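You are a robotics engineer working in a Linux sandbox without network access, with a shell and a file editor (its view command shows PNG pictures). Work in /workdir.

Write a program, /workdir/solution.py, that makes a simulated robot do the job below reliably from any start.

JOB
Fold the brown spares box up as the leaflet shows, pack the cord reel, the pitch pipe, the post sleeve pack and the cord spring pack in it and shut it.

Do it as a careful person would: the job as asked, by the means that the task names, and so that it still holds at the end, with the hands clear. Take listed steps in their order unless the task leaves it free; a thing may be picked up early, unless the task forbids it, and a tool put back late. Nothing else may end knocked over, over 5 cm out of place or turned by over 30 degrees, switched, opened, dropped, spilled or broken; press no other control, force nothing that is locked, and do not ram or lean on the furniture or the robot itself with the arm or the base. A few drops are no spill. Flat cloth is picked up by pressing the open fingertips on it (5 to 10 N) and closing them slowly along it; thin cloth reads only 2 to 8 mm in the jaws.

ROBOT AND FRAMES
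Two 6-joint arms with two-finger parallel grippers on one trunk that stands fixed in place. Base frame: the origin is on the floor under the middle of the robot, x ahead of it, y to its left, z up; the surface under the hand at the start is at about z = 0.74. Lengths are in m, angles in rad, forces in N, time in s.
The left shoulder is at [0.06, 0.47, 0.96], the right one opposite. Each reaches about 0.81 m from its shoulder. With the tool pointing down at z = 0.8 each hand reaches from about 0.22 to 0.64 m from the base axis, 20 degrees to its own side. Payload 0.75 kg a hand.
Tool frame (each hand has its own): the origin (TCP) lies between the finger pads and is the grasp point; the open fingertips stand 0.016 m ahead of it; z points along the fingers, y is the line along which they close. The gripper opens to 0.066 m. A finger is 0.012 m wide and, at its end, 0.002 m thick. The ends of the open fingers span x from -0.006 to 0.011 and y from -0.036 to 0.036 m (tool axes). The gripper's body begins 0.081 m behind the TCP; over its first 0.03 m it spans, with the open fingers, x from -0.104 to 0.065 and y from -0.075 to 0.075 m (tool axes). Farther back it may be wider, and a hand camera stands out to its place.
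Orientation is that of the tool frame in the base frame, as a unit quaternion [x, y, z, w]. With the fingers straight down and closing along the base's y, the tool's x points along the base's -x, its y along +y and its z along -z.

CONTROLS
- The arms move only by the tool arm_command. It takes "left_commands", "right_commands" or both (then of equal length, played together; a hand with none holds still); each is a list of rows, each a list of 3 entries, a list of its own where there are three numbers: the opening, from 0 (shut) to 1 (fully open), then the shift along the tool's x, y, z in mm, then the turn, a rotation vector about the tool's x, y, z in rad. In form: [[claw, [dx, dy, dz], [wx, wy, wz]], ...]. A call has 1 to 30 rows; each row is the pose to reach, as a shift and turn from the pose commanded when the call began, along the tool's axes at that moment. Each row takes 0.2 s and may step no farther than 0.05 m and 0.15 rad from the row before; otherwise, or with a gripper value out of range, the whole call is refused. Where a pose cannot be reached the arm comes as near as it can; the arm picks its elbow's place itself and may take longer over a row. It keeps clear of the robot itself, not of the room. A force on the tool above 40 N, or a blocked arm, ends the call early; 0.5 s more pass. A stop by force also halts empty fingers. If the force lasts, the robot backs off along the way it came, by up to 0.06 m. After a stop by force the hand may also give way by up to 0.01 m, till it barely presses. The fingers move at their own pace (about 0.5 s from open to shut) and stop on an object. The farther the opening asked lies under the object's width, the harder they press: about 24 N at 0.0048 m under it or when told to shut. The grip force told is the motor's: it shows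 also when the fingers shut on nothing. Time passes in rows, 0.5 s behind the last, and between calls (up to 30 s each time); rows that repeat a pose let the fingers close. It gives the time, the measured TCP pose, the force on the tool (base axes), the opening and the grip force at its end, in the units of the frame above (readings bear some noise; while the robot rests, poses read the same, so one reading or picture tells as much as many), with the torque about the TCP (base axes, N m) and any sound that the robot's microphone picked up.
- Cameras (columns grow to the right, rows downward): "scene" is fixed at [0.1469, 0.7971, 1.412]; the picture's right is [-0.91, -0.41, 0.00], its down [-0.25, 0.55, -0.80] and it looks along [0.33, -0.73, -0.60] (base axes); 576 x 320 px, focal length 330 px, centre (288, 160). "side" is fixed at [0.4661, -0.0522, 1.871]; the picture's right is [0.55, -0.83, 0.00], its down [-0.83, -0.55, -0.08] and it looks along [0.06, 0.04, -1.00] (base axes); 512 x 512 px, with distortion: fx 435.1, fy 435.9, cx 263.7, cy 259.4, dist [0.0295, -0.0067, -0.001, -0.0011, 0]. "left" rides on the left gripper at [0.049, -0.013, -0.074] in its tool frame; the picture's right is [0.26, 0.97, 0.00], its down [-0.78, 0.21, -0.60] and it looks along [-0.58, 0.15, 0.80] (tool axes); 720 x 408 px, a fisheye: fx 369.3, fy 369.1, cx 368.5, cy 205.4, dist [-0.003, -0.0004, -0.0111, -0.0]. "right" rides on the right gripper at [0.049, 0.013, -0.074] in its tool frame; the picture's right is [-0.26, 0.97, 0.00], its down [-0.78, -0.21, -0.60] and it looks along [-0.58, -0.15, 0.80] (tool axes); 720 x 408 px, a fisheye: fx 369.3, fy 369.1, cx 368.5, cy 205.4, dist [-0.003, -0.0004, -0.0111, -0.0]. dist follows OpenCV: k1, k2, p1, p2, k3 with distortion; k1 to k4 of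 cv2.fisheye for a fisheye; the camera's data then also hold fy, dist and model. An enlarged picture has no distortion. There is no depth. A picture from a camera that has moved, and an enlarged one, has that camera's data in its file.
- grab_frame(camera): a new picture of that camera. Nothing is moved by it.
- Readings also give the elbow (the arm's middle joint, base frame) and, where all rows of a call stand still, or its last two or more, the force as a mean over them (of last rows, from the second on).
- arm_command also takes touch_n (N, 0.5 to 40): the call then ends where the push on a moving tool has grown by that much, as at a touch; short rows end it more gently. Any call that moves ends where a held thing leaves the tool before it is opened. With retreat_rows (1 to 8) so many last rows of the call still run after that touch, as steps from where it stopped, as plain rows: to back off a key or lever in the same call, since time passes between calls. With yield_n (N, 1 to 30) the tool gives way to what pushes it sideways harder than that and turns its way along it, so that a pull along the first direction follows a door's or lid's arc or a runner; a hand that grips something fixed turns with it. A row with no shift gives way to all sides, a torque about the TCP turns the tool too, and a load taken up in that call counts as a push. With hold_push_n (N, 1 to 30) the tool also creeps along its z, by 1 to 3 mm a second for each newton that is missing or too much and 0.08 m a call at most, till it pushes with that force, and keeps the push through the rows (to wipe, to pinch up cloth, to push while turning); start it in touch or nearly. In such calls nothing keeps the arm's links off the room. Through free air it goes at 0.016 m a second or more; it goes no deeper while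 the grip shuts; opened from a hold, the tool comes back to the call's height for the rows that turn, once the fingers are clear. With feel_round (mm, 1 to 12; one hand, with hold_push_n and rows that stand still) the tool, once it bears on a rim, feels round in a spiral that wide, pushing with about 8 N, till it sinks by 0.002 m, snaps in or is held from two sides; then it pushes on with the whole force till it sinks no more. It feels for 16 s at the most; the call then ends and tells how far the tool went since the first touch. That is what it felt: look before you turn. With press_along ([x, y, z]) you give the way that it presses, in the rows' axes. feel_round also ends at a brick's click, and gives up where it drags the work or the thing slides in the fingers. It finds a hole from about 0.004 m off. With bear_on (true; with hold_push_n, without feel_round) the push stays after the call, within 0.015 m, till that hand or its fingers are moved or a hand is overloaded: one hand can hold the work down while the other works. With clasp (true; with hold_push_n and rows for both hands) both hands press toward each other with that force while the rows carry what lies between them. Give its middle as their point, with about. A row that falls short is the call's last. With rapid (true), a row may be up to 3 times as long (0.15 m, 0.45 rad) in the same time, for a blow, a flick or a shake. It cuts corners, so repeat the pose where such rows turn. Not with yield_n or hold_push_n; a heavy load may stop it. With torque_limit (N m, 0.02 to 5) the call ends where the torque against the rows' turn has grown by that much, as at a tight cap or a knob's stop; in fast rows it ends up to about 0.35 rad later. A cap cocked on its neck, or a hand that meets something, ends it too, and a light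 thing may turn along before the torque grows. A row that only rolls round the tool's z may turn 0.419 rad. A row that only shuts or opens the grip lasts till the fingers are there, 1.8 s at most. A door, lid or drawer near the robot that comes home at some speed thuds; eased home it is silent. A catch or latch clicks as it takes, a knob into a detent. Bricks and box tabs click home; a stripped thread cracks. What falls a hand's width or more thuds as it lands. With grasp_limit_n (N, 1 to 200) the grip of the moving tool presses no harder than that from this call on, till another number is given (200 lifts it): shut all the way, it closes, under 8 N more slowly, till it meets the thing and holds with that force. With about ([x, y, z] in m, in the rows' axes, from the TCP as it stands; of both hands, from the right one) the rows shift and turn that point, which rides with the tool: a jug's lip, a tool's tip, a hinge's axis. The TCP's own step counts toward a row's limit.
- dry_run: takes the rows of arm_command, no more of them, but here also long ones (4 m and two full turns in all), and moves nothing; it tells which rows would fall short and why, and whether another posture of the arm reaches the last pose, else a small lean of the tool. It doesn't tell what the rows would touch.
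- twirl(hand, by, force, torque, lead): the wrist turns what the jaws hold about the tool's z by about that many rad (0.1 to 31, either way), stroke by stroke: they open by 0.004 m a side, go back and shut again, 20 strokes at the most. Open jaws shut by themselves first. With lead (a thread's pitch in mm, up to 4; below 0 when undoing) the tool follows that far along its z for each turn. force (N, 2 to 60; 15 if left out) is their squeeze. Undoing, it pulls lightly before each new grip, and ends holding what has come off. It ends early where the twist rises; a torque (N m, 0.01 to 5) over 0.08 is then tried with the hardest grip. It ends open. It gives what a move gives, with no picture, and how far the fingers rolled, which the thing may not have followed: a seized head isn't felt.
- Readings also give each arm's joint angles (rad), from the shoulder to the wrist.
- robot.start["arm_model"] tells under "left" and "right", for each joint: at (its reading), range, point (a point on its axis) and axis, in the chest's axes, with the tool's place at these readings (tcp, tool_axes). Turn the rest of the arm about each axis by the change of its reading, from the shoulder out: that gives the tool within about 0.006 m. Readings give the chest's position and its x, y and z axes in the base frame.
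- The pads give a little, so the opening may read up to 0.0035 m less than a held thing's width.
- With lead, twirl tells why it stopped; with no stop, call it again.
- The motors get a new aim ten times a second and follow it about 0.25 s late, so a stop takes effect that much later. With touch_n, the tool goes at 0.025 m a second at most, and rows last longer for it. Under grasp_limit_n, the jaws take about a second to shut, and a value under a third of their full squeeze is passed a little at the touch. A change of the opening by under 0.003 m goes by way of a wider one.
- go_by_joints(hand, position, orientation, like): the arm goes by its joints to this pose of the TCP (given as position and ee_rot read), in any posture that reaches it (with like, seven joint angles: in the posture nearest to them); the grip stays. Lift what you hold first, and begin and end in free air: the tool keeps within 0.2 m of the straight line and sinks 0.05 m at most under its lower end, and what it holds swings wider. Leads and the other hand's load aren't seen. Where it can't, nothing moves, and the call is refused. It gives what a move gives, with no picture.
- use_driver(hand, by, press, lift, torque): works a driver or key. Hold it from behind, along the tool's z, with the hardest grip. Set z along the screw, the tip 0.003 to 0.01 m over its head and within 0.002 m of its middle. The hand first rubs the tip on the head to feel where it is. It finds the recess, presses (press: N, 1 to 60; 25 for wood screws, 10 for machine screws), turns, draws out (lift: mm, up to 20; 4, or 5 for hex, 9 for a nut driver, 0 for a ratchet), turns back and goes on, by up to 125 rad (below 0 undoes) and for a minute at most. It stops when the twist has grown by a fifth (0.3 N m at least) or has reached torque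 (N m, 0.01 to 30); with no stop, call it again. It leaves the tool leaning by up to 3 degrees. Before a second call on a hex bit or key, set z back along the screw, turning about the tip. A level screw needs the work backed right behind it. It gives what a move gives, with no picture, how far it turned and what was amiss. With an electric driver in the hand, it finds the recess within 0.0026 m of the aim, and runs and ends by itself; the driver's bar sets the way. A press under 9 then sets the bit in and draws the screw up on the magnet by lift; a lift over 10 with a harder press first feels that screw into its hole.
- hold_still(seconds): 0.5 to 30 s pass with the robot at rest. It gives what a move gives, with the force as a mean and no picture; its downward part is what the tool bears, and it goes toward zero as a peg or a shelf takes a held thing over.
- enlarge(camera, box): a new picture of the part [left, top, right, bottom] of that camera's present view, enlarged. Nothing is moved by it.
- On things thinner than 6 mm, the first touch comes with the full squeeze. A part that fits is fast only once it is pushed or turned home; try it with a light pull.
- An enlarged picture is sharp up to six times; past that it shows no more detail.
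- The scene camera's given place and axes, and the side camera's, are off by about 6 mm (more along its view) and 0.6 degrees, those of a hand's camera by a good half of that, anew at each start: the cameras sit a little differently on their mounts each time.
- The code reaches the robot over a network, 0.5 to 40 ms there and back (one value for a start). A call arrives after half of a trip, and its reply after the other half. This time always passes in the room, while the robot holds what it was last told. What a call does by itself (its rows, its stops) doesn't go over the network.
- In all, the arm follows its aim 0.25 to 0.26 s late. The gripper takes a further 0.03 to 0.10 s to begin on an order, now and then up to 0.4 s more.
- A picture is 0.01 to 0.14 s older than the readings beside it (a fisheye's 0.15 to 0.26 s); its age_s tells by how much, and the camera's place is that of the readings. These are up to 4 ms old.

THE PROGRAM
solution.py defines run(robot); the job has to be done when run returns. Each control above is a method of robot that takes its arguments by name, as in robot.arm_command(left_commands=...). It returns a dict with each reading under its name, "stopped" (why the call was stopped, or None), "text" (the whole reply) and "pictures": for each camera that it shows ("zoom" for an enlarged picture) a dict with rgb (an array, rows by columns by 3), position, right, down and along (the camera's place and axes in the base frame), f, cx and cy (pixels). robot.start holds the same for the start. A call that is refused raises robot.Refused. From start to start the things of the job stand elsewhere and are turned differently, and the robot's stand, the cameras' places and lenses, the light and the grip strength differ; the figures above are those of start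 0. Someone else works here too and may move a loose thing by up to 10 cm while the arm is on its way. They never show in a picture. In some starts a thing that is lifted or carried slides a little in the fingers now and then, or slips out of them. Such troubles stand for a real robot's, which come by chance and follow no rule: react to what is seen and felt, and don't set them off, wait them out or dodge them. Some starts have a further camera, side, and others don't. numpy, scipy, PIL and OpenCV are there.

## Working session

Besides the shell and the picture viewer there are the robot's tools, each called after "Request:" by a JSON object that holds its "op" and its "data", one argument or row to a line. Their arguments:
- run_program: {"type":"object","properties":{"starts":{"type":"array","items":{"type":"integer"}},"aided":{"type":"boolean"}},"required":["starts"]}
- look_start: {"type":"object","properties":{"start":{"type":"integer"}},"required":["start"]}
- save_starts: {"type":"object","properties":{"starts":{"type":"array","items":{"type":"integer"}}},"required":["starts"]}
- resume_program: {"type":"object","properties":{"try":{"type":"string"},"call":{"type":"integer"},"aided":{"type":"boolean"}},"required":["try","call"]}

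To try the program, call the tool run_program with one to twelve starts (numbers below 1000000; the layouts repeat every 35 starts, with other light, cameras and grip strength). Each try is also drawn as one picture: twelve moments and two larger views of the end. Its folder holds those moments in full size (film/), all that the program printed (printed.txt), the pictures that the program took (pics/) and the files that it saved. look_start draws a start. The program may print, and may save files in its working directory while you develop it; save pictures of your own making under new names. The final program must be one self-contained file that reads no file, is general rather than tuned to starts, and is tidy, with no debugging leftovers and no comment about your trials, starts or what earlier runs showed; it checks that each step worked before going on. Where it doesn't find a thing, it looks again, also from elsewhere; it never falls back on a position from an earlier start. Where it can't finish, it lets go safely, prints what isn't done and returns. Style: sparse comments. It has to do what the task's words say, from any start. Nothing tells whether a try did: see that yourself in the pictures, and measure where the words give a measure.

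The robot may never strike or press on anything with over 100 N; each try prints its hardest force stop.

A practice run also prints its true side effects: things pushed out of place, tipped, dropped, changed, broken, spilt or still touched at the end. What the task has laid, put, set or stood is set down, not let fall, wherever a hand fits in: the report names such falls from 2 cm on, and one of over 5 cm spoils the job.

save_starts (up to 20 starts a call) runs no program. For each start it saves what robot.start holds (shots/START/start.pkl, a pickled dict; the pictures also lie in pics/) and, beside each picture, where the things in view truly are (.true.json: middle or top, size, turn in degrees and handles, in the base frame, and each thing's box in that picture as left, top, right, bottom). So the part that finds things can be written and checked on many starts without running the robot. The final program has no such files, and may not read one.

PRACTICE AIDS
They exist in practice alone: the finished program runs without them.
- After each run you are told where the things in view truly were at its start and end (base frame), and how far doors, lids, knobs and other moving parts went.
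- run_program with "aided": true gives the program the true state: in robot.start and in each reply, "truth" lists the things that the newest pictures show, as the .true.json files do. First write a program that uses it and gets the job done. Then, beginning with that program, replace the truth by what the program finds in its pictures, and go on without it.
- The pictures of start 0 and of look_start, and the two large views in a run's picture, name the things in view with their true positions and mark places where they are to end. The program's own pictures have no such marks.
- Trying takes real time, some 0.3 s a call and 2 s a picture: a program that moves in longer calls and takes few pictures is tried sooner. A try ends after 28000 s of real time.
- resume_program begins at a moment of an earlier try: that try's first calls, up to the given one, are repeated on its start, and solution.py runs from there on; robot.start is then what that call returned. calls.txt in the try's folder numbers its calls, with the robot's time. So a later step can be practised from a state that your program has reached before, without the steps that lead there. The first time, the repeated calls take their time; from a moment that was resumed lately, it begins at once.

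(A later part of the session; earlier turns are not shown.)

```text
truly, parts that move: brown spares box right front ear turns from 90 (shut) to 0 (open) degrees: -0 at the start, -43.7 to 156.3 on the way, 89.6 at the end; brown spares box right side turns from 90 (shut) to 0 (open) degrees: 0 at the start, 0 to 150.7 on the way, 89.2 at the end; brown spares box front wall turns from 90 (shut) to 0 (open) degrees: -0 at the start, -0 to 90.6 on the way, 89.4 at the end; brown spares box wall top turns from 90 (shut) to 0 (open) degrees: -0 at the start, -0 to 97.4 on the way, 88.4 at the end; brown spares box inner wall turns from 90 (shut) to 0 (open) degrees: -0 at the start, -0 to 110.5 on the way, 90.8 at the end; brown spares box right back ear turns from 90 (shut) to 0 (open) degrees: 0 at the start, -43.7 to 4.7 on the way, -18.6 at the end; brown spares box right lid wing turns from 90 (shut) to 0 (open) degrees: 0 at the start, 0 to 0.4 on the way, 0.4 at the end; brown spares box back wall turns from 90 (shut) to 0 (open) degrees: -0 at the start, -0.3 to 2.5 on the way, 0 at the end
/workdir/src
halted

start 13: the program ran to its end; ended at 483 s after 356 calls; force stops 0; side effects: none; picture: runs/099_start13/film.png
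truly, at the start (base frame, m): brown spares box middle [0.458, 0.0, 0.741], turned -160.0 degrees; cord reel middle [0.4, 0.342, 0.751], turned 105.0 degrees; brown spares box inside top [0.459, -0.001, 0.743], turned -160.0 degrees; pitch pipe middle [0.492, 0.271, 0.749], turned 19.0 degrees; post sleeve pack middle [0.613, -0.393, 0.75], turned 42.0 degrees; cord spring pack middle [0.373, -0.374, 0.749], turned 108.0 degrees; brown spares box right front ear middle [0.305, 0.065, 0.741], turned to -0.0 degrees (shut 90.0, open 0.0); brown spares box inner wall middle [0.401, 0.16, 0.741], turned to -0.0 degrees (shut 90.0, open 0.0); brown spares box wall top middle [0.411, 0.133, 0.741], turned to -0.0 degrees (shut 90.0, open 0.0); brown spares box front wall middle [0.42, 0.106, 0.741], turned to -0.0 degrees (shut 90.0, open 0.0); brown spares box right side middle [0.343, -0.041, 0.741], turned to 0.0 degrees (shut 90.0, open 0.0); brown spares box left front ear middle [0.535, 0.147, 0.741], turned to -0.0 degrees (shut 90.0, open 0.0); brown spares box right back ear middle [0.381, -0.146, 0.741], turned to 0.0 degrees (shut 90.0, open 0.0); brown spares box right lid wing middle [0.428, -0.247, 0.741], turned to 0.0 degrees (shut 90.0, open 0.0); brown spares box left side middle [0.573, 0.041, 0.741], turned to 0.0 degrees (shut 90.0, open 0.0); brown spares box back wall middle [0.496, -0.105, 0.741], turned to -0.0 degrees (shut 90.0, open 0.0)
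truly, at the end (base frame, m): brown spares box middle [0.421, 0.034, 0.742], turned -178.0 degrees; cord reel middle [0.374, 0.344, 0.751], turned 104.0 degrees; brown spares box inside top [0.421, 0.032, 0.743], turned -178.0 degrees; pitch pipe middle [0.544, 0.279, 0.749], turned 22.0 degrees; post sleeve pack middle [0.578, -0.399, 0.75], turned 42.0 degrees; cord spring pack middle [0.439, -0.414, 0.749], turned 99.0 degrees; brown spares box wall top middle [0.419, 0.118, 0.793], turned to 89.5 degrees (shut 90.0, open 0.0); brown spares box front wall middle [0.419, 0.121, 0.767], turned to 89.4 degrees (shut 90.0, open 0.0); brown spares box inner wall middle [0.419, 0.114, 0.767], turned to 89.7 degrees (shut 90.0, open 0.0); brown spares box right front ear middle [0.351, 0.116, 0.767], turned to 89.6 degrees (shut 90.0, open 0.0); brown spares box left front ear middle [0.486, 0.119, 0.767], turned to 89.6 degrees (shut 90.0, open 0.0); brown spares box right back ear middle [0.319, -0.079, 0.767], turned to -17.8 degrees (shut 90.0, open 0.0); brown spares box left back ear middle [0.531, -0.073, 0.767], turned to -20.2 degrees (shut 90.0, open 0.0); brown spares box lid middle [0.428, -0.185, 0.741], turned to 0.0 degrees (shut 90.0, open 0.0); brown spares box back wall middle [0.425, -0.078, 0.742], turned to -0.0 degrees (shut 90.0, open 0.0); brown spares box right side middle [0.325, 0.031, 0.767], turned to 89.2 degrees (shut 90.0, open 0.0)
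truly, parts that move: brown spares box right front ear turns from 90 (shut) to 0 (open) degrees: -0 at the start, -41.7 to 156.6 on the way, 89.6 at the end; brown spares box inner wall turns from 90 (shut) to 0 (open) degrees: -0 at the start, -0 to 109.2 on the way, 89.7 at the end; brown spares box wall top turns from 90 (shut) to 0 (open) degrees: -0 at the start, -0 to 98.2 on the way, 89.5 at the end; brown spares box front wall turns from 90 (shut) to 0 (open) degrees: -0 at the start, -0 to 90.6 on the way, 89.4 at the end; brown spares box right side turns from 90 (shut) to 0 (open) degrees: 0 at the start, -0.1 to 150.2 on the way, 89.2 at the end; brown spares box left front ear turns from 90 (shut) to 0 (open) degrees: -0 at the start, -46.2 to 156.3 on the way, 89.6 at the end; brown spares box right back ear turns from 90 (shut) to 0 (open) degrees: 0 at the start, -41.6 to 1.4 on the way, -17.8 at the end; brown spares box right lid wing turns from 90 (shut) to 0 (open) degrees: 0 at the start, 0 to 0.3 on the way, 0.3 at the end
/workdir/src
halted

start 24: the program ran to its end; ended at 458 s after 338 calls; force stops 0; side effects: none; picture: runs/099_start24/film.png
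truly, at the start (base frame, m): brown spares box middle [0.49, 0.047, 0.741], turned -12.0 degrees; cord reel middle [0.32, 0.29, 0.751], turned 23.0 degrees; brown spares box inside top [0.491, 0.049, 0.743], turned -12.0 degrees; pitch pipe middle [0.294, 0.47, 0.749], turned -97.0 degrees; post sleeve pack middle [0.397, -0.286, 0.75], turned -94.0 degrees; cord spring pack middle [0.508, -0.297, 0.749], turned 41.0 degrees; brown spares box left front ear middle [0.348, -0.038, 0.741], turned to -0.0 degrees (shut 90.0, open 0.0); brown spares box inner wall middle [0.457, -0.119, 0.741], turned to -0.0 degrees (shut 90.0, open 0.0); brown spares box wall top middle [0.462, -0.091, 0.741], turned to -0.0 degrees (shut 90.0, open 0.0); brown spares box left back ear middle [0.393, 0.181, 0.741], turned to 0.0 degrees (shut 90.0, open 0.0); brown spares box left lid wing middle [0.425, 0.288, 0.741], turned to 0.0 degrees (shut 90.0, open 0.0); brown spares box front wall middle [0.468, -0.063, 0.741], turned to -0.0 degrees (shut 90.0, open 0.0); brown spares box left side middle [0.371, 0.072, 0.741], turned to 0.0 degrees (shut 90.0, open 0.0); brown spares box lid middle [0.534, 0.262, 0.741], turned to 0.0 degrees (shut 90.0, open 0.0); brown spares box back wall middle [0.513, 0.157, 0.741], turned to -0.0 degrees (shut 90.0, open 0.0); brown spares box lid flap middle [0.555, 0.363, 0.741], turned to 0.0 degrees (shut 90.0, open 0.0)
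truly, at the end (base frame, m): brown spares box middle [0.433, -0.05, 0.742], turned -3.0 degrees; cord reel middle [0.388, 0.468, 0.751], turned 59.0 degrees; brown spares box inside top [0.433, -0.049, 0.743], turned -3.0 degrees; pitch pipe middle [0.294, 0.47, 0.749], turned -97.0 degrees; post sleeve pack middle [0.373, -0.308, 0.75], turned -96.0 degrees; cord spring pack middle [0.541, -0.297, 0.749], turned 39.0 degrees; brown spares box wall top middle [0.428, -0.134, 0.793], turned to 89.3 degrees (shut 90.0, open 0.0); brown spares box front wall middle [0.428, -0.137, 0.767], turned to 89.4 degrees (shut 90.0, open 0.0); brown spares box inner wall middle [0.428, -0.13, 0.767], turned to 89.8 degrees (shut 90.0, open 0.0); brown spares box right front ear middle [0.495, -0.137, 0.767], turned to 89.6 degrees (shut 90.0, open 0.0); brown spares box left front ear middle [0.361, -0.13, 0.767], turned to 89.6 degrees (shut 90.0, open 0.0); brown spares box left back ear middle [0.324, 0.061, 0.767], turned to -40.4 degrees (shut 90.0, open 0.0); brown spares box right back ear middle [0.552, 0.05, 0.767], turned to -36.7 degrees (shut 90.0, open 0.0); brown spares box back wall middle [0.439, 0.062, 0.742], turned to -0.0 degrees (shut 90.0, open 0.0); brown spares box lid middle [0.445, 0.169, 0.741], turned to 0.0 degrees (shut 90.0, open 0.0); brown spares box right side middle [0.529, -0.055, 0.767], turned to 90.8 degrees (shut 90.0, open 0.0)
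truly, parts that move: brown spares box left front ear turns from 90 (shut) to 0 (open) degrees: -0 at the start, -75 to 160.1 on the way, 89.6 at the end; brown spares box inner wall turns from 90 (shut) to 0 (open) degrees: -0 at the start, -0 to 110 on the way, 89.8 at the end; brown spares box wall top turns from 90 (shut) to 0 (open) degrees: -0 at the start, -0 to 97.7 on the way, 89.3 at the end; brown spares box left back ear turns from 90 (shut) to 0 (open) degrees: 0 at the start, -75 to 1.1 on the way, -40.4 at the end; brown spares box left lid wing turns from 90 (shut) to 0 (open) degrees: 0 at the start, 0 to 0.2 on the way, 0.2 at the end; brown spares box front wall turns from 90 (shut) to 0 (open) degrees: -0 at the start, -0 to 90.6 on the way, 89.4 at the end; brown spares box left side turns from 90 (shut) to 0 (open) degrees: 0 at the start, -0.1 to 159.9 on the way, 90 at the end; brown spares box lid turns from 90 (shut) to 0 (open) degrees: 0 at the start, -0.4 to 0 on the way, 0 at the end
/workdir/dev/var_catch
halted

start 15: the program ran to its end; ended at 434 s after 316 calls; force stops 0; side effects: none; picture: runs/099_start15/film.png
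truly, at the start (base frame, m): brown spares box middle [0.45, 0.016, 0.741], turned 175.0 degrees; cord reel middle [0.253, 0.329, 0.751], turned -15.0 degrees; brown spares box inside top [0.45, 0.014, 0.743], turned 175.0 degrees; pitch pipe middle [0.399, 0.442, 0.749], turned -142.0 degrees; post sleeve pack middle [0.608, -0.339, 0.75], turned 139.0 degrees; cord spring pack middle [0.318, -0.371, 0.749], turned -151.0 degrees; brown spares box right front ear middle [0.337, 0.138, 0.741], turned to -0.0 degrees (shut 90.0, open 0.0); brown spares box right side middle [0.328, 0.026, 0.741], turned to 0.0 degrees (shut 90.0, open 0.0); brown spares box front wall middle [0.459, 0.128, 0.741], turned to -0.0 degrees (shut 90.0, open 0.0); brown spares box wall top middle [0.461, 0.157, 0.741], turned to -0.0 degrees (shut 90.0, open 0.0); brown spares box inner wall middle [0.463, 0.185, 0.741], turned to -0.0 degrees (shut 90.0, open 0.0); brown spares box right back ear middle [0.319, -0.086, 0.741], turned to 0.0 degrees (shut 90.0, open 0.0); brown spares box right lid wing middle [0.321, -0.197, 0.741], turned to 0.0 degrees (shut 90.0, open 0.0); brown spares box back wall middle [0.441, -0.096, 0.741], turned to -0.0 degrees (shut 90.0, open 0.0); brown spares box left front ear middle [0.58, 0.119, 0.741], turned to -0.0 degrees (shut 90.0, open 0.0); brown spares box lid middle [0.432, -0.203, 0.741], turned to 0.0 degrees (shut 90.0, open 0.0)
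truly, at the end (base frame, m): brown spares box middle [0.433, 0.044, 0.742], turned -178.0 degrees; cord reel middle [0.287, 0.331, 0.751], turned -10.0 degrees; brown spares box inside top [0.433, 0.042, 0.743], turned -178.0 degrees; pitch pipe middle [0.399, 0.442, 0.749], turned -142.0 degrees; post sleeve pack middle [0.583, -0.352, 0.75], turned 138.0 degrees; cord spring pack middle [0.305, -0.461, 0.749], turned -170.0 degrees; brown spares box wall top middle [0.43, 0.127, 0.793], turned to 88.8 degrees (shut 90.0, open 0.0); brown spares box front wall middle [0.43, 0.131, 0.767], turned to 89.4 degrees (shut 90.0, open 0.0); brown spares box inner wall middle [0.43, 0.124, 0.768], turned to 90.4 degrees (shut 90.0, open 0.0); brown spares box right front ear middle [0.363, 0.125, 0.767], turned to 89.6 degrees (shut 90.0, open 0.0); brown spares box left front ear middle [0.497, 0.13, 0.767], turned to 89.6 degrees (shut 90.0, open 0.0); brown spares box left back ear middle [0.549, -0.059, 0.767], turned to -33.1 degrees (shut 90.0, open 0.0); brown spares box right back ear middle [0.323, -0.066, 0.767], turned to -39.5 degrees (shut 90.0, open 0.0); brown spares box lid middle [0.442, -0.175, 0.741], turned to 0.1 degrees (shut 90.0, open 0.0); brown spares box back wall middle [0.438, -0.068, 0.742], turned to -0.1 degrees (shut 90.0, open 0.0); brown spares box right side middle [0.337, 0.04, 0.767], turned to 90.2 degrees (shut 90.0, open 0.0)
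truly, parts that move: brown spares box right front ear turns from 90 (shut) to 0 (open) degrees: -0 at the start, -73.7 to 158.5 on the way, 89.6 at the end; brown spares box right side turns from 90 (shut) to 0 (open) degrees: 0 at the start, -0.1 to 159.5 on the way, 90.2 at the end; brown spares box front wall turns from 90 (shut) to 0 (open) degrees: -0 at the start, -0 to 90.5 on the way, 89.4 at the end; brown spares box wall top turns from 90 (shut) to 0 (open) degrees: -0 at the start, -0 to 97.3 on the way, 88.8 at the end; brown spares box inner wall turns from 90 (shut) to 0 (open) degrees: -0 at the start, -0 to 112.2 on the way, 90.4 at the end; brown spares box right back ear turns from 90 (shut) to 0 (open) degrees: 0 at the start, -73.7 to 1.3 on the way, -39.5 at the end; brown spares box right lid wing turns from 90 (shut) to 0 (open) degrees: 0 at the start, 0 to 0.1 on the way, 0.1 at the end; brown spares box back wall turns from 90 (shut) to 0 (open) degrees: -0 at the start, -0.4 to 0.4 on the way, -0.1 at the end
/workdir/dev/var_catch
halted

start 4: the program ran to its end; ended at 461 s after 342 calls; force stops 0; side effects: none; picture: runs/099_start4/film.png
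truly, at the start (base frame, m): brown spares box middle [0.483, 0.039, 0.741], turned 166.0 degrees; cord reel middle [0.38, 0.326, 0.751], turned 18.0 degrees; brown spares box inside top [0.482, 0.037, 0.743], turned 166.0 degrees; pitch pipe middle [0.506, 0.313, 0.749], turned 87.0 degrees; post sleeve pack middle [0.393, -0.465, 0.75], turned 81.0 degrees; cord spring pack middle [0.39, -0.375, 0.749], turned -137.0 degrees; brown spares box right front ear middle [0.393, 0.178, 0.741], turned to -0.0 degrees (shut 90.0, open 0.0); brown spares box right side middle [0.364, 0.069, 0.741], turned to 0.0 degrees (shut 90.0, open 0.0); brown spares box right lid wing middle [0.319, -0.149, 0.741], turned to 0.0 degrees (shut 90.0, open 0.0); brown spares box right back ear middle [0.337, -0.039, 0.741], turned to 0.0 degrees (shut 90.0, open 0.0); brown spares box front wall middle [0.511, 0.147, 0.741], turned to -0.0 degrees (shut 90.0, open 0.0); brown spares box lid middle [0.428, -0.174, 0.741], turned to 0.0 degrees (shut 90.0, open 0.0); brown spares box wall top middle [0.518, 0.175, 0.741], turned to -0.0 degrees (shut 90.0, open 0.0); brown spares box inner wall middle [0.525, 0.203, 0.741], turned to -0.0 degrees (shut 90.0, open 0.0); brown spares box back wall middle [0.455, -0.07, 0.741], turned to -0.0 degrees (shut 90.0, open 0.0); brown spares box lid flap middle [0.403, -0.273, 0.741], turned to 0.0 degrees (shut 90.0, open 0.0)
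truly, at the end (base frame, m): brown spares box middle [0.433, 0.05, 0.742], turned -178.0 degrees; cord reel middle [0.38, 0.326, 0.751], turned 18.0 degrees; brown spares box inside top [0.433, 0.048, 0.743], turned -178.0 degrees; pitch pipe middle [0.542, 0.315, 0.749], turned 88.0 degrees; post sleeve pack middle [0.393, -0.465, 0.75], turned 81.0 degrees; cord spring pack middle [0.458, -0.392, 0.749], turned -142.0 degrees; brown spares box wall top middle [0.43, 0.134, 0.793], turned to 89.6 degrees (shut 90.0, open 0.0); brown spares box front wall middle [0.43, 0.137, 0.767], turned to 89.4 degrees (shut 90.0, open 0.0); brown spares box inner wall middle [0.43, 0.13, 0.767], turned to 89.6 degrees (shut 90.0, open 0.0); brown spares box left front ear middle [0.497, 0.136, 0.767], turned to 89.6 degrees (shut 90.0, open 0.0); brown spares box left back ear middle [0.546, -0.055, 0.767], turned to -28.4 degrees (shut 90.0, open 0.0); brown spares box right back ear middle [0.321, -0.059, 0.767], turned to -40.1 degrees (shut 90.0, open 0.0); brown spares box lid middle [0.44, -0.169, 0.741], turned to 0.0 degrees (shut 90.0, open 0.0); brown spares box back wall middle [0.436, -0.062, 0.742], turned to -0.0 degrees (shut 90.0, open 0.0); brown spares box right lid wing middle [0.328, -0.176, 0.742], turned to 0.2 degrees (shut 90.0, open 0.0); brown spares box left lid wing middle [0.552, -0.169, 0.742], turned to 0.2 degrees (shut 90.0, open 0.0)
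truly, parts that move: brown spares box right front ear turns from 90 (shut) to 0 (open) degrees: -0 at the start, -74.6 to 157.3 on the way, 89.6 at the end; brown spares box right side turns from 90 (shut) to 0 (open) degrees: 0 at the start, -0.1 to 159.8 on the way, 90.2 at the end; brown spares box right lid wing turns from 90 (shut) to 0 (open) degrees: 0 at the start, 0 to 0.2 on the way, 0.2 at the end; brown spares box right back ear turns from 90 (shut) to 0 (open) degrees: 0 at the start, -74.6 to 0.8 on the way, -40.1 at the end; brown spares box front wall turns from 90 (shut) to 0 (open) degrees: -0 at the start, -0 to 90.6 on the way, 89.4 at the end; brown spares box lid turns from 90 (shut) to 0 (open) degrees: 0 at the start, -0.1 to 0 on the way, 0 at the end; brown spares box wall top turns from 90 (shut) to 0 (open) degrees: -0 at the start, -0 to 98.2 on the way, 89.6 at the end; brown spares box inner wall turns from 90 (shut) to 0 (open) degrees: -0 at the start, -0 to 110.2 on the way, 89.6 at the end
/workdir/dev/var_catch
halted

start 3: the program ran to its end; ended at 438 s after 319 calls; force stops 1, the hardest at 40 N; side effects: none; picture: runs/099_start3/film.png
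truly, at the start (base frame, m): brown spares box middle [0.437, 0.072, 0.741], turned -179.0 degrees; cord reel middle [0.495, 0.335, 0.751], turned -145.0 degrees; brown spares box inside top [0.437, 0.07, 0.743], turned -179.0 degrees; pitch pipe middle [0.378, 0.354, 0.749], turned 3.0 degrees; post sleeve pack middle [0.333, -0.351, 0.75], turned 123.0 degrees; cord spring pack middle [0.474, -0.427, 0.749], turned -156.0 degrees; brown spares box right lid wing middle [0.33, -0.153, 0.741], turned to 0.0 degrees (shut 90.0, open 0.0); brown spares box right back ear middle [0.318, -0.042, 0.741], turned to 0.0 degrees (shut 90.0, open 0.0); brown spares box lid middle [0.442, -0.147, 0.741], turned to 0.0 degrees (shut 90.0, open 0.0); brown spares box back wall middle [0.44, -0.04, 0.741], turned to -0.0 degrees (shut 90.0, open 0.0); brown spares box right front ear middle [0.313, 0.182, 0.741], turned to -0.0 degrees (shut 90.0, open 0.0); brown spares box front wall middle [0.435, 0.184, 0.741], turned to -0.0 degrees (shut 90.0, open 0.0); brown spares box wall top middle [0.434, 0.213, 0.741], turned to -0.0 degrees (shut 90.0, open 0.0); brown spares box inner wall middle [0.434, 0.241, 0.741], turned to -0.0 degrees (shut 90.0, open 0.0); brown spares box lid flap middle [0.444, -0.25, 0.741], turned to 0.0 degrees (shut 90.0, open 0.0); brown spares box right side middle [0.315, 0.069, 0.741], turned to 0.0 degrees (shut 90.0, open 0.0)
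truly, at the end (base frame, m): brown spares box middle [0.43, 0.044, 0.741], turned -178.0 degrees; cord reel middle [0.538, 0.354, 0.751], turned -142.0 degrees; brown spares box inside top [0.43, 0.043, 0.743], turned -178.0 degrees; pitch pipe middle [0.378, 0.354, 0.749], turned 3.0 degrees; post sleeve pack middle [0.291, -0.462, 0.75], turned 102.0 degrees; cord spring pack middle [0.474, -0.427, 0.749], turned -156.0 degrees; brown spares box wall top middle [0.426, 0.128, 0.793], turned to 89.0 degrees (shut 90.0, open 0.0); brown spares box front wall middle [0.426, 0.131, 0.767], turned to 89.4 degrees (shut 90.0, open 0.0); brown spares box inner wall middle [0.427, 0.124, 0.768], turned to 90.2 degrees (shut 90.0, open 0.0); brown spares box left front ear middle [0.493, 0.13, 0.766], turned to 89.6 degrees (shut 90.0, open 0.0); brown spares box right front ear middle [0.359, 0.125, 0.767], turned to 89.6 degrees (shut 90.0, open 0.0); brown spares box left back ear middle [0.537, -0.063, 0.767], turned to -13.7 degrees (shut 90.0, open 0.0); brown spares box lid middle [0.438, -0.175, 0.742], turned to -0.0 degrees (shut 90.0, open 0.0); brown spares box right back ear middle [0.32, -0.065, 0.767], turned to -38.5 degrees (shut 90.0, open 0.0); brown spares box back wall middle [0.434, -0.068, 0.742], turned to 0.0 degrees (shut 90.0, open 0.0); brown spares box left lid wing middle [0.55, -0.174, 0.742], turned to 0.2 degrees (shut 90.0, open 0.0)
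truly, parts that move: brown spares box right lid wing turns from 90 (shut) to 0 (open) degrees: 0 at the start, 0 to 0.2 on the way, 0.2 at the end; brown spares box right back ear turns from 90 (shut) to 0 (open) degrees: 0 at the start, -72.4 to 0.8 on the way, -38.5 at the end; brown spares box lid turns from 90 (shut) to 0 (open) degrees: 0 at the start, -0.1 to 0 on the way, -0 at the end; brown spares box back wall turns from 90 (shut) to 0 (open) degrees: -0 at the start, -0.2 to 0.3 on the way, 0 at the end; brown spares box right front ear turns from 90 (shut) to 0 (open) degrees: -0 at the start, -72.5 to 156.2 on the way, 89.6 at the end; brown spares box front wall turns from 90 (shut) to 0 (open) degrees: -0 at the start, -0 to 90.6 on the way, 89.4 at the end; brown spares box wall top turns from 90 (shut) to 0 (open) degrees: -0 at the start, -0 to 98.4 on the way, 89 at the end; brown spares box inner wall turns from 90 (shut) to 0 (open) degrees: -0 at the start, -0 to 110.1 on the way, 90.2 at the end
/workdir/dev/var_catch
halted

start 8: the program ran to its end; ended at 559 s after 407 calls; force stops 1, the hardest at 45 N; side effects: none; picture: runs/099_start8/film.png
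truly, at the start (base frame, m): brown spares box middle [0.453, -0.007, 0.741], turned 174.0 degrees; cord reel middle [0.359, 0.411, 0.751], turned 68.0 degrees; brown spares box inside top [0.453, -0.009, 0.743], turned 174.0 degrees; pitch pipe middle [0.501, 0.342, 0.749], turned 25.0 degrees; post sleeve pack middle [0.472, -0.49, 0.75], turned 20.0 degrees; cord spring pack middle [0.621, -0.398, 0.749], turned 20.0 degrees; brown spares box right front ear middle [0.344, 0.118, 0.741], turned to -0.0 degrees (shut 90.0, open 0.0); brown spares box front wall middle [0.465, 0.105, 0.741], turned to -0.0 degrees (shut 90.0, open 0.0); brown spares box wall top middle [0.468, 0.133, 0.741], turned to -0.0 degrees (shut 90.0, open 0.0); brown spares box inner wall middle [0.471, 0.162, 0.741], turned to -0.0 degrees (shut 90.0, open 0.0); brown spares box right side middle [0.331, 0.006, 0.741], turned to 0.0 degrees (shut 90.0, open 0.0); brown spares box left front ear middle [0.586, 0.092, 0.741], turned to -0.0 degrees (shut 90.0, open 0.0); brown spares box left side middle [0.574, -0.02, 0.741], turned to 0.0 degrees (shut 90.0, open 0.0); brown spares box right back ear middle [0.319, -0.105, 0.741], turned to 0.0 degrees (shut 90.0, open 0.0); brown spares box right lid wing middle [0.317, -0.216, 0.741], turned to 0.0 degrees (shut 90.0, open 0.0); brown spares box back wall middle [0.441, -0.119, 0.741], turned to -0.0 degrees (shut 90.0, open 0.0)
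truly, at the end (base frame, m): brown spares box middle [0.423, 0.019, 0.741], turned -177.0 degrees; cord reel middle [0.359, 0.411, 0.751], turned 68.0 degrees; brown spares box inside top [0.423, 0.017, 0.743], turned -177.0 degrees; pitch pipe middle [0.538, 0.359, 0.749], turned 28.0 degrees; post sleeve pack middle [0.472, -0.49, 0.75], turned 20.0 degrees; cord spring pack middle [0.621, -0.398, 0.749], turned 20.0 degrees; brown spares box inner wall middle [0.417, 0.142, 0.812], turned to 1.2 degrees (shut 90.0, open 0.0); brown spares box wall top middle [0.417, 0.139, 0.784], turned to 33.3 degrees (shut 90.0, open 0.0); brown spares box front wall middle [0.418, 0.122, 0.761], turned to 49.9 degrees (shut 90.0, open 0.0); brown spares box right front ear middle [0.352, 0.099, 0.767], turned to 90.3 degrees (shut 90.0, open 0.0); brown spares box left front ear middle [0.488, 0.107, 0.769], turned to 85.7 degrees (shut 90.0, open 0.0); brown spares box right back ear middle [0.317, -0.094, 0.767], turned to -29.3 degrees (shut 90.0, open 0.0); brown spares box left back ear middle [0.54, -0.083, 0.766], turned to -31.8 degrees (shut 90.0, open 0.0); brown spares box back wall middle [0.428, -0.093, 0.742], turned to 0.0 degrees (shut 90.0, open 0.0); brown spares box lid middle [0.432, -0.2, 0.742], turned to -0.0 degrees (shut 90.0, open 0.0); brown spares box right lid wing middle [0.321, -0.208, 0.742], turned to 0.4 degrees (shut 90.0, open 0.0)
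truly, parts that move: brown spares box right front ear turns from 90 (shut) to 0 (open) degrees: -0 at the start, -60.4 to 155.1 on the way, 90.3 at the end; brown spares box front wall turns from 90 (shut) to 0 (open) degrees: -0 at the start, -0 to 90.5 on the way, 49.9 at the end; brown spares box wall top turns from 90 (shut) to 0 (open) degrees: -0 at the start, -0 to 97.2 on the way, 33.3 at the end; brown spares box inner wall turns from 90 (shut) to 0 (open) degrees: -0 at the start, -6.4 to 13 on the way, 1.2 at the end; brown spares box right side turns from 90 (shut) to 0 (open) degrees: 0 at the start, -0.1 to 155.4 on the way, 89.9 at the end; brown spares box left front ear turns from 90 (shut) to 0 (open) degrees: -0 at the start, -66.3 to 155.4 on the way, 85.7 at the end; brown spares box left side turns from 90 (shut) to 0 (open) degrees: 0 at the start, -0.1 to 157.9 on the way, 86.3 at the end; brown spares box right back ear turns from 90 (shut) to 0 (open) degrees: 0 at the start, -60.4 to 1.2 on the way, -29.3 at the end
/workdir/dev/var_roll1
not done: rolling the front wall over (it did not stay as it was put)

start 11: the program ran to its end; ended at 581 s after 434 calls; force stops 1, the hardest at 42 N; side effects: none; picture: runs/099_start11/film.png
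truly, at the start (base frame, m): brown spares box middle [0.403, -0.052, 0.741], turned 156.0 degrees; cord reel middle [0.454, 0.407, 0.751], turned -102.0 degrees; brown spares box inside top [0.402, -0.054, 0.743], turned 156.0 degrees; pitch pipe middle [0.413, 0.313, 0.749], turned 172.0 degrees; post sleeve pack middle [0.573, -0.319, 0.75], turned -82.0 degrees; cord spring pack middle [0.581, -0.412, 0.749], turned 10.0 degrees; brown spares box back wall middle [0.356, -0.154, 0.741], turned to -0.0 degrees (shut 90.0, open 0.0); brown spares box left back ear middle [0.467, -0.204, 0.741], turned to 0.0 degrees (shut 90.0, open 0.0); brown spares box lid middle [0.312, -0.252, 0.741], turned to 0.0 degrees (shut 90.0, open 0.0); brown spares box left lid wing middle [0.412, -0.301, 0.741], turned to 0.0 degrees (shut 90.0, open 0.0); brown spares box left side middle [0.514, -0.103, 0.741], turned to 0.0 degrees (shut 90.0, open 0.0); brown spares box right back ear middle [0.245, -0.104, 0.741], turned to 0.0 degrees (shut 90.0, open 0.0); brown spares box right front ear middle [0.338, 0.101, 0.741], turned to -0.0 degrees (shut 90.0, open 0.0); brown spares box right lid wing middle [0.209, -0.209, 0.741], turned to 0.0 degrees (shut 90.0, open 0.0); brown spares box right side middle [0.291, -0.002, 0.741], turned to 0.0 degrees (shut 90.0, open 0.0); brown spares box lid flap middle [0.27, -0.345, 0.741], turned to 0.0 degrees (shut 90.0, open 0.0)
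truly, at the end (base frame, m): brown spares box middle [0.428, 0.022, 0.741], turned 180.0 degrees; cord reel middle [0.453, 0.459, 0.751], turned -95.0 degrees; brown spares box inside top [0.428, 0.02, 0.743], turned 180.0 degrees; pitch pipe middle [0.371, 0.312, 0.749], turned 170.0 degrees; post sleeve pack middle [0.574, -0.321, 0.75], turned -80.0 degrees; cord spring pack middle [0.581, -0.412, 0.749], turned 10.0 degrees; brown spares box inner wall middle [0.428, 0.144, 0.813], turned to 1.5 degrees (shut 90.0, open 0.0); brown spares box wall top middle [0.428, 0.141, 0.785], turned to 32.1 degrees (shut 90.0, open 0.0); brown spares box front wall middle [0.428, 0.125, 0.762], turned to 51.2 degrees (shut 90.0, open 0.0); brown spares box left front ear middle [0.498, 0.108, 0.769], turned to 84.9 degrees (shut 90.0, open 0.0); brown spares box right front ear middle [0.362, 0.105, 0.767], turned to 90.5 degrees (shut 90.0, open 0.0); brown spares box lid middle [0.428, -0.197, 0.742], turned to -0.0 degrees (shut 90.0, open 0.0); brown spares box right back ear middle [0.316, -0.085, 0.767], turned to -32.9 degrees (shut 90.0, open 0.0); brown spares box left back ear middle [0.538, -0.088, 0.766], turned to -22.5 degrees (shut 90.0, open 0.0); brown spares box back wall middle [0.428, -0.09, 0.742], turned to 0.0 degrees (shut 90.0, open 0.0); brown spares box right side middle [0.332, 0.022, 0.767], turned to 91.0 degrees (shut 90.0, open 0.0)
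truly, parts that move: brown spares box back wall turns from 90 (shut) to 0 (open) degrees: -0 at the start, -0.2 to 2.4 on the way, 0 at the end; brown spares box left back ear turns from 90 (shut) to 0 (open) degrees: 0 at the start, -53.1 to 0.2 on the way, -22.5 at the end; brown spares box lid turns from 90 (shut) to 0 (open) degrees: 0 at the start, -0.2 to 0.1 on the way, -0 at the end; brown spares box left lid wing turns from 90 (shut) to 0 (open) degrees: 0 at the start, 0 to 0.3 on the way, 0.2 at the end; brown spares box left side turns from 90 (shut) to 0 (open) degrees: 0 at the start, -0.1 to 153.7 on the way, 84.9 at the end; brown spares box right back ear turns from 90 (shut) to 0 (open) degrees: 0 at the start, -65.5 to 1.4 on the way, -32.9 at the end; brown spares box right front ear turns from 90 (shut) to 0 (open) degrees: -0 at the start, -65.5 to 157.4 on the way, 90.5 at the end; brown spares box right lid wing turns from 90 (shut) to 0 (open) degrees: 0 at the start, 0 to 0.3 on the way, 0.3 at the end
/workdir/dev/var_roll1
not done: rolling the front wall over (it did not stay as it was put)

start 1: the program ran to its end; ended at 637 s after 461 calls; force stops 0; side effects: none; picture: runs/099_start1/film.png
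truly, at the start (base frame, m): brown spares box middle [0.4, 0.019, 0.741], turned 162.0 degrees; cord reel middle [0.619, 0.273, 0.751], turned 154.0 degrees; brown spares box inside top [0.4, 0.018, 0.743], turned 162.0 degrees; pitch pipe middle [0.297, 0.279, 0.749], turned -164.0 degrees; post sleeve pack middle [0.536, -0.27, 0.75], turned -69.0 degrees; cord spring pack middle [0.559, -0.367, 0.749], turned 108.0 degrees; brown spares box right front ear middle [0.318, 0.163, 0.741], turned to -0.0 degrees (shut 90.0, open 0.0); brown spares box wall top middle [0.443, 0.154, 0.741], turned to -0.0 degrees (shut 90.0, open 0.0); brown spares box inner wall middle [0.451, 0.181, 0.741], turned to -0.0 degrees (shut 90.0, open 0.0); brown spares box front wall middle [0.434, 0.126, 0.741], turned to -0.0 degrees (shut 90.0, open 0.0); brown spares box right side middle [0.284, 0.056, 0.741], turned to 0.0 degrees (shut 90.0, open 0.0); brown spares box right back ear middle [0.25, -0.051, 0.741], turned to 0.0 degrees (shut 90.0, open 0.0); brown spares box left front ear middle [0.55, 0.09, 0.741], turned to -0.0 degrees (shut 90.0, open 0.0); brown spares box right lid wing middle [0.227, -0.159, 0.741], turned to 0.0 degrees (shut 90.0, open 0.0); brown spares box back wall middle [0.366, -0.088, 0.741], turned to -0.0 degrees (shut 90.0, open 0.0); brown spares box lid middle [0.334, -0.19, 0.741], turned to 0.0 degrees (shut 90.0, open 0.0)
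truly, at the end (base frame, m): brown spares box middle [0.429, 0.052, 0.741], turned 179.0 degrees; cord reel middle [0.559, 0.299, 0.751], turned 155.0 degrees; brown spares box inside top [0.429, 0.05, 0.743], turned 179.0 degrees; pitch pipe middle [0.297, 0.279, 0.749], turned -164.0 degrees; post sleeve pack middle [0.459, -0.39, 0.75], turned -81.0 degrees; cord spring pack middle [0.559, -0.367, 0.749], turned 108.0 degrees; brown spares box inner wall middle [0.431, 0.174, 0.786], turned to 36.8 degrees (shut 90.0, open 0.0); brown spares box wall top middle [0.431, 0.187, 0.762], turned to 66.5 degrees (shut 90.0, open 0.0); brown spares box right front ear middle [0.358, 0.135, 0.771], turned to 91.6 degrees (shut 90.0, open 0.0); brown spares box left front ear middle [0.498, 0.133, 0.768], turned to 92.6 degrees (shut 90.0, open 0.0); brown spares box front wall middle [0.43, 0.163, 0.75], turned to 19.3 degrees (shut 90.0, open 0.0); brown spares box lid middle [0.426, -0.167, 0.741], turned to -0.0 degrees (shut 90.0, open 0.0); brown spares box left back ear middle [0.541, -0.056, 0.767], turned to -34.1 degrees (shut 90.0, open 0.0); brown spares box back wall middle [0.427, -0.06, 0.741], turned to 0.0 degrees (shut 90.0, open 0.0); brown spares box right back ear middle [0.313, -0.054, 0.764], turned to -29.8 degrees (shut 90.0, open 0.0); brown spares box right side middle [0.328, 0.053, 0.767], turned to 80.7 degrees (shut 90.0, open 0.0)
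truly, parts that move: brown spares box right front ear turns from 90 (shut) to 0 (open) degrees: -0 at the start, -63.7 to 156.8 on the way, 91.6 at the end; brown spares box wall top turns from 90 (shut) to 0 (open) degrees: -0 at the start, -0 to 131.5 on the way, 66.5 at the end; brown spares box inner wall turns from 90 (shut) to 0 (open) degrees: -0 at the start, -0 to 67 on the way, 36.8 at the end; brown spares box front wall turns from 90 (shut) to 0 (open) degrees: -0 at the start, -0.1 to 90.6 on the way, 19.3 at the end; brown spares box right side turns from 90 (shut) to 0 (open) degrees: 0 at the start, -0.1 to 156.4 on the way, 80.7 at the end; brown spares box right back ear turns from 90 (shut) to 0 (open) degrees: 0 at the start, -63.7 to 0.7 on the way, -29.8 at the end; brown spares box left front ear turns from 90 (shut) to 0 (open) degrees: -0 at the start, -65.7 to 156.8 on the way, 92.6 at the end; brown spares box right lid wing turns from 90 (shut) to 0 (open) degrees: 0 at the start, 0 to 0.4 on the way, 0.4 at the end
/workdir/dev/var_roll3
not done: rolling the front wall over (it did not stay as it was put)

start 9: the program ran to its end; ended at 507 s after 379 calls; force stops 0; side effects: none; picture: runs/099_start9/film.png
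truly, at the start (base frame, m): brown spares box middle [0.334, -0.019, 0.741], turned -166.0 degrees; cord reel middle [0.578, 0.358, 0.751], turned -1.0 degrees; brown spares box inside top [0.335, -0.02, 0.743], turned -166.0 degrees; pitch pipe middle [0.492, 0.273, 0.749], turned 19.0 degrees; post sleeve pack middle [0.317, -0.434, 0.75], turned 167.0 degrees; cord spring pack middle [0.521, -0.391, 0.749], turned -55.0 degrees; brown spares box left front ear middle [0.425, 0.12, 0.741], turned to -0.0 degrees (shut 90.0, open 0.0); brown spares box wall top middle [0.3, 0.118, 0.741], turned to -0.0 degrees (shut 90.0, open 0.0); brown spares box front wall middle [0.307, 0.09, 0.741], turned to -0.0 degrees (shut 90.0, open 0.0); brown spares box inner wall middle [0.293, 0.146, 0.741], turned to -0.0 degrees (shut 90.0, open 0.0); brown spares box left side middle [0.453, 0.011, 0.741], turned to 0.0 degrees (shut 90.0, open 0.0); brown spares box lid middle [0.388, -0.231, 0.741], turned to 0.0 degrees (shut 90.0, open 0.0); brown spares box back wall middle [0.362, -0.128, 0.741], turned to -0.0 degrees (shut 90.0, open 0.0); brown spares box right lid wing middle [0.281, -0.262, 0.741], turned to 0.0 degrees (shut 90.0, open 0.0); brown spares box right back ear middle [0.244, -0.157, 0.741], turned to 0.0 degrees (shut 90.0, open 0.0); brown spares box lid flap middle [0.413, -0.331, 0.741], turned to 0.0 degrees (shut 90.0, open 0.0)
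truly, at the end (base frame, m): brown spares box middle [0.415, 0.022, 0.741], turned -179.0 degrees; cord reel middle [0.578, 0.358, 0.751], turned -1.0 degrees; brown spares box inside top [0.415, 0.02, 0.743], turned -179.0 degrees; pitch pipe middle [0.379, 0.307, 0.749], turned 16.0 degrees; post sleeve pack middle [0.303, -0.466, 0.75], turned 160.0 degrees; cord spring pack middle [0.523, -0.399, 0.749], turned -50.0 degrees; brown spares box wall top middle [0.413, 0.105, 0.793], turned to 88.7 degrees (shut 90.0, open 0.0); brown spares box front wall middle [0.413, 0.109, 0.767], turned to 89.4 degrees (shut 90.0, open 0.0); brown spares box inner wall middle [0.414, 0.102, 0.768], turned to 90.5 degrees (shut 90.0, open 0.0); brown spares box right front ear middle [0.346, 0.104, 0.767], turned to 89.6 degrees (shut 90.0, open 0.0); brown spares box left front ear middle [0.481, 0.106, 0.767], turned to 89.6 degrees (shut 90.0, open 0.0); brown spares box right back ear middle [0.309, -0.089, 0.767], turned to -21.5 degrees (shut 90.0, open 0.0); brown spares box left back ear middle [0.519, -0.088, 0.767], turned to -13.1 degrees (shut 90.0, open 0.0); brown spares box lid middle [0.418, -0.197, 0.741], turned to -0.0 degrees (shut 90.0, open 0.0); brown spares box back wall middle [0.416, -0.09, 0.741], turned to 0.0 degrees (shut 90.0, open 0.0); brown spares box right side middle [0.318, 0.021, 0.767], turned to 89.7 degrees (shut 90.0, open 0.0)
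truly, parts that move: brown spares box left front ear turns from 90 (shut) to 0 (open) degrees: -0 at the start, -31.6 to 155.3 on the way, 89.6 at the end; brown spares box wall top turns from 90 (shut) to 0 (open) degrees: -0 at the start, -0 to 98.1 on the way, 88.7 at the end; brown spares box front wall turns from 90 (shut) to 0 (open) degrees: -0 at the start, -0 to 90.6 on the way, 89.4 at the end; brown spares box inner wall turns from 90 (shut) to 0 (open) degrees: -0 at the start, -0 to 110.5 on the way, 90.5 at the end; brown spares box left side turns from 90 (shut) to 0 (open) degrees: 0 at the start, 0 to 147.8 on the way, 89.5 at the end; brown spares box lid turns from 90 (shut) to 0 (open) degrees: 0 at the start, -0.3 to 0.1 on the way, -0 at the end; brown spares box back wall turns from 90 (shut) to 0 (open) degrees: -0 at the start, -0.1 to 1.1 on the way, 0 at the end; brown spares box right lid wing turns from 90 (shut) to 0 (open) degrees: 0 at the start, 0 to 0.2 on the way, 0.2 at the end
/workdir/dev/var_raise
halted
```

```bash
cd /workdir; for s in 115 14 3; do echo "== $s"; sed -n '/folding the far front ear/,$p' runs/099_start$s/log.txt | grep -v "near: misfit\|handsS" | cut -c1-170; done
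```

```text
== 115
[206] t=272 real=568 folding the far front ear in
    [213] 105: p [23.0 -77.0 20.0] err [1.3 -0.7 0.7] F [-7.0 -5.0 3.0] w 66.0 N 0 
    [214] back: p [80.0 -145.0 16.0] err [0.3 0.1 1.0] F [-8.0 -3.0 2.0] w 50.0 N 0 
    [216] pinch: p [88.0 -48.0 17.0] err [0.5 -0.3 0.7] F [-4.0 -3.0 2.0] w 20.8 N 0 
  [222] t=300 fit [417.9 -50.7 -2.3] err [-5.1 -4.7 -0.3] FFE=92(91) n=619/658 mis=0.002
[222] t=300 real=615 folding the near front ear in
    [233] 105: p [-20.0 -76.0 20.0] err [1.2 0.1 0.5] F [-5.0 -5.0 3.0] w 66.0 N 0 
    [234] back: p [-78.0 -146.0 14.0] err [1.2 -0.7 -0.3] F [5.0 3.0 -4.0] w 50.0 N 0 
   >> 235 stopped in row 12 (right hand): the force on the tool passed its limit at 40 N (the readings are from after the stop); the commanded pose is now the measured on
  [235] FAILED: stopped in row 12 (right hand): the force on the tool passed its limit at 40 N (the readings are from after the stop); the commanded pose is now the measu
  [249] t=340 fit [422.0 -42.9 -6.1] err [-5.0 -3.9 -0.2] NFE=54(54) n=617/664 mis=0.002
Once more, folding the near front ear in: stopped in row 12 (right hand): the force on the tool passed its limit at 40 N (the readings are from after the stop); the comma
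[249] t=340 real=674 folding the near front ear in
    [258] 105: p [-21.0 -78.0 20.0] err [0.2 -1.6 0.0] F [-5.0 -5.0 2.0] w 66.0 N 0 
    [259] back: p [-78.0 -145.0 15.0] err [1.3 0.5 0.5] F [5.0 4.0 -5.0] w 50.0 N 0 
    [261] pinch: p [-87.0 -47.0 16.0] err [0.6 -0.1 -1.0] F [-3.0 -5.0 3.0] w 21.2 N 0 
  [267] t=369 fit [423.2 -43.5 -6.1] err [-4.8 -3.5 -0.2] NFE=92(92) n=602/665 mis=0.002
[267] t=369 real=721 moving the box into reach
    [274] pressed: p [-0.0 -22.0 4.0] err [-0.0 -1.6 0.2] F [-2.0 -2.0 14.0] w 0.0 N 26 
    [274] pressed: p [-1.0 242.0 4.0] err [-1.4 1.6 -0.4] F [-6.0 3.0 18.0] w 0.0 N 23 
    [275] dragged: p [-1.0 -20.0 5.0] err [1.0 -2.0 0.6] F [-1.0 -6.0 13.0] w 0.0 N 26 
    [275] dragged: p [-9.0 245.0 4.0] err [-3.7 2.2 -0.2] F [10.0 -5.0 6.0] w 0.0 N 23 
    [276] dragged: p [-4.0 -16.0 5.0] err [1.8 -2.1 0.6] F [-3.0 -13.0 12.0] w 0.0 N 26 
    [276] dragged: p [-17.0 248.0 4.0] err [-2.0 2.1 -0.2] F [10.0 -4.0 6.0] w 0.0 N 22 
    [277] dragged: p [-12.0 -6.0 5.0] err [-0.2 -0.6 0.7] F [-1.0 -13.0 10.0] w 0.0 N 26 
    [277] dragged: p [-34.0 255.0 4.0] err [-0.7 1.9 -0.2] F [10.0 -3.0 4.0] w 0.0 N 23 
    [278] dragged: p [-12.0 -6.0 5.0] err [-0.2 -0.5 0.6] F [-3.0 -13.0 11.0] w 0.0 N 26 
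    [278] dragged: p [-34.0 255.0 4.0] err [-0.9 1.9 -0.2] F [7.0 -1.0 3.0] w 0.0 N 23 
  [283] t=386 fit [412.3 -29.6 -2.7] err [-4.7 -3.6 -0.2]  n=635/684 mis=0.002
[283] t=386 real=753 rolling the front wall over
    [293] under: p [56.0 -189.0 8.0] err [0.7 -2.1 -0.4] F [-5.0 -3.0 4.0] w 0.0 N 26 
    [295] 72: p [58.0 -65.0 56.0] err [2.7 1.9 7.5] F [-5.0 -5.0 8.0] w 60.4 N 2 
    [296] 96: p [57.0 -65.0 37.0] err [1.7 -1.5 1.0] F [-4.0 -4.0 5.0] w 56.8 N 1 
    [297] 120: p [54.0 -64.0 26.0] err [-1.3 1.0 1.4] F [-6.0 -4.0 5.0] w 48.8 N 1 
    [298] 140: p [54.0 -67.0 18.0] err [-0.8 1.8 1.2] F [-6.0 -6.0 5.0] w 39.2 N 2 
    [299] 155: p [54.0 -72.0 13.0] err [-0.7 1.5 1.5] F [-4.0 -2.0 5.0] w 32.0 N 0 
    [301] squeezed: p [55.0 -81.0 15.0] err [-0.5 2.5 3.2] F [9.0 11.0 -4.0] w 8.8 N 24 
   >> 302 heard: click, click
    [302] rocked: p [55.0 -83.0 14.0] err [0.2 0.2 2.1] F [-6.0 -7.0 10.0] w 9.2 N 25 
    [303] open: p [54.0 -85.0 9.0] err [-1.3 -2.1 -3.3] F [-0.0 -0.0 -0.0] w 24.0 N 0 
  [309] t=425 fit [417.2 -29.4 -2.7] err [-4.8 -3.4 -0.2] FRONT=88(90) WT=90(80) IW=90(99) n=620/703 mis=0.002
[309] t=425 real=816 pressing the tabs home
    [317] press: p [-1.0 -82.0 54.0] err [-1.1 -1.3 0.3] F [3.0 2.0 22.0] w 40.0 N 0 
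  [322] t=439 fit [417.2 -29.1 -2.7] err [-4.8 -3.1 -0.2]  n=649/754 mis=0.003
[322] t=439 real=839 folding the far back ear in
halted t=439 real=839
== 14
[257] t=329 real=649 folding the far front ear in
    [267] 105: p [20.0 -78.0 17.0] err [-1.8 -2.2 -2.8] F [-8.0 -7.0 2.0] w 65.9 N 0 
    [268] back: p [75.0 -147.0 13.0] err [-4.7 -2.0 -1.6] F [-8.0 -4.0 2.0] w 49.9 N 0 
    [270] pinch: p [88.0 -49.0 13.0] err [-0.4 -1.7 -3.6] F [-1.0 -1.0 2.0] w 21.0 N 0 
  [276] t=361 fit [424.7 42.9 183.2] err [1.7 0.9 0.3] FFE=92(90) n=568/605 mis=0.002
[276] t=361 real=699 folding the near front ear in
    [285] 105: p [-20.0 -78.0 22.0] err [1.4 -2.1 2.4] F [-6.0 -5.0 2.0] w 65.9 N 0 
    [286] back: p [-79.0 -146.0 16.0] err [0.8 -0.9 0.9] F [7.0 3.0 -4.0] w 49.9 N 0 
    [288] pinch: p [-87.0 -46.0 18.0] err [1.4 1.1 1.6] F [-2.0 -3.0 2.0] w 21.4 N 1 
  [295] t=400 fit [424.3 42.1 183.2] err [1.3 1.1 0.7] NFE=92(91) n=568/616 mis=0.002
[295] t=400 real=752 rolling the front wall over
    [302] under: p [55.0 -187.0 8.0] err [-0.2 -0.4 -0.5] F [-7.0 -3.0 5.0] w 0.0 N 16 
    [304] 72: p [56.0 -65.0 54.0] err [1.4 2.3 5.8] F [-5.0 -3.0 7.0] w 61.1 N 1 
    [305] 96: p [55.0 -65.0 36.0] err [0.4 -0.8 -0.2] F [-5.0 -4.0 6.0] w 57.8 N 2 
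    [306] 120: p [52.0 -63.0 23.0] err [-3.0 2.2 -2.0] F [-7.0 -5.0 3.0] w 49.1 N 2 
    [307] 140: p [53.0 -66.0 17.0] err [-2.0 2.6 -0.2] F [-8.0 -7.0 3.0] w 41.4 N 2 
    [308] 155: p [53.0 -71.0 12.0] err [-1.8 2.3 0.4] F [-8.0 -6.0 5.0] w 28.3 N 1 
    [310] squeezed: p [53.0 -80.0 14.0] err [-1.8 3.6 2.0] F [1.0 5.0 -5.0] w 10.4 N 20 
    [311] again: p [54.0 -82.0 10.0] err [-0.8 0.9 1.1] F [-10.0 -8.0 3.0] w 14.6 N 0 
    [313] pulled: p [51.0 -84.0 9.0] err [-4.4 -1.1 -0.5] F [14.0 22.0 -5.0] w 9.6 N 21 
    [313] holder: p [98.0 32.0 32.0] err [-0.4 -3.1 -0.0] F [-11.0 -5.0 7.0] w 2.1 N 21 
   >> 314 heard: click, click
    [314] rocked: p [54.0 -85.0 8.0] err [-1.4 -1.8 -2.0] F [-6.0 -7.0 9.0] w 9.3 N 21 
    [315] open: p [55.0 -84.0 10.0] err [0.2 -0.9 -2.8] F [-1.0 -0.0 -4.0] w 24.3 N 0 
  [321] t=443 fit [426.2 45.1 182.6] err [1.2 1.1 0.5] FRONT=89(90) WT=90(79) IW=90(100) n=602/711 mis=0.002
[321] t=443 real=824 pressing the tabs home
    [325] press: p [-3.0 -81.0 54.0] err [-2.5 -0.4 0.0] F [-1.0 -1.0 23.0] w 39.4 N 0 
  [330] t=453 fit [426.0 44.8 182.6] err [1.0 0.8 0.5]  n=655/752 mis=0.002
[330] t=453 real=843 folding the far back ear in
halted t=453 real=843
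== 3
[241] t=313 real=605 folding the far front ear in
    [250] 105: p [22.0 -77.0 20.0] err [0.6 -0.4 0.6] F [-5.0 -5.0 3.0] w 65.9 N 0 
    [251] back: p [78.0 -144.0 17.0] err [-1.2 1.7 2.7] F [-9.0 -4.0 2.0] w 50.0 N 0 
    [253] pinch: p [90.0 -49.0 18.0] err [2.5 -1.4 1.6] F [-7.0 -5.0 2.0] w 21.3 N 0 
  [259] t=344 fit [425.2 45.0 182.8] err [1.2 1.0 0.3] FFE=90(91) n=661/689 mis=0.002
[259] t=344 real=656 folding the near front ear in
    [270] 105: p [-21.0 -79.0 16.0] err [0.7 -3.0 0.5] F [-6.0 -6.0 4.0] w 65.9 N 0 
    [271] back: p [-77.0 -145.0 21.0] err [2.7 0.1 0.2] F [6.0 4.0 -5.0] w 50.0 N 0 
    [273] pinch: p [-87.0 -48.0 19.0] err [0.6 -0.6 0.7] F [-4.0 -5.0 2.0] w 21.3 N 1 
  [280] t=384 fit [425.4 44.5 182.8] err [1.4 0.5 0.3] NFE=90(91) n=604/653 mis=0.001
[280] t=384 real=714 rolling the front wall over
    [291] under: p [55.0 -188.0 8.0] err [-0.3 -1.3 -0.6] F [-6.0 -3.0 4.0] w 0.0 N 23 
    [293] 72: p [56.0 -65.0 57.0] err [1.0 1.8 7.9] F [-7.0 -5.0 7.0] w 60.2 N 2 
    [294] 96: p [55.0 -64.0 38.0] err [-0.0 -0.5 1.5] F [-7.0 -5.0 5.0] w 57.8 N 2 
    [295] 120: p [54.0 -64.0 25.0] err [-1.2 1.2 -0.1] F [-8.0 -6.0 5.0] w 49.4 N 1 
    [296] 140: p [54.0 -66.0 18.0] err [-1.5 2.7 1.1] F [-8.0 -6.0 5.0] w 38.6 N 1 
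    [297] 155: p [53.0 -71.0 12.0] err [-1.8 3.0 0.7] F [-8.0 -7.0 4.0] w 29.7 N 1 
    [299] squeezed: p [53.0 -82.0 13.0] err [-1.6 1.4 1.7] F [3.0 5.0 -6.0] w 8.6 N 33 
   >> 300 heard: click, click
    [300] rocked: p [55.0 -83.0 12.0] err [-0.0 0.0 0.7] F [-7.0 -8.0 9.0] w 8.9 N 33 
    [301] open: p [54.0 -82.0 10.0] err [-1.2 1.1 -2.4] F [-8.0 -8.0 0.0] w 24.0 N 0 
  [307] t=425 fit [430.9 44.6 182.3] err [0.9 0.6 0.2] FRONT=88(90) WT=90(80) IW=90(99) n=603/667 mis=0.002
[307] t=425 real=779 pressing the tabs home
    [314] press: p [-2.0 -81.0 53.0] err [-1.5 -0.1 -0.9] F [2.0 2.0 26.0] w 39.4 N 0 
  [319] t=438 fit [431.1 45.2 182.3] err [1.1 1.2 0.2]  n=636/712 mis=0.002
[319] t=438 real=800 folding the far back ear in
halted t=438 real=800
```

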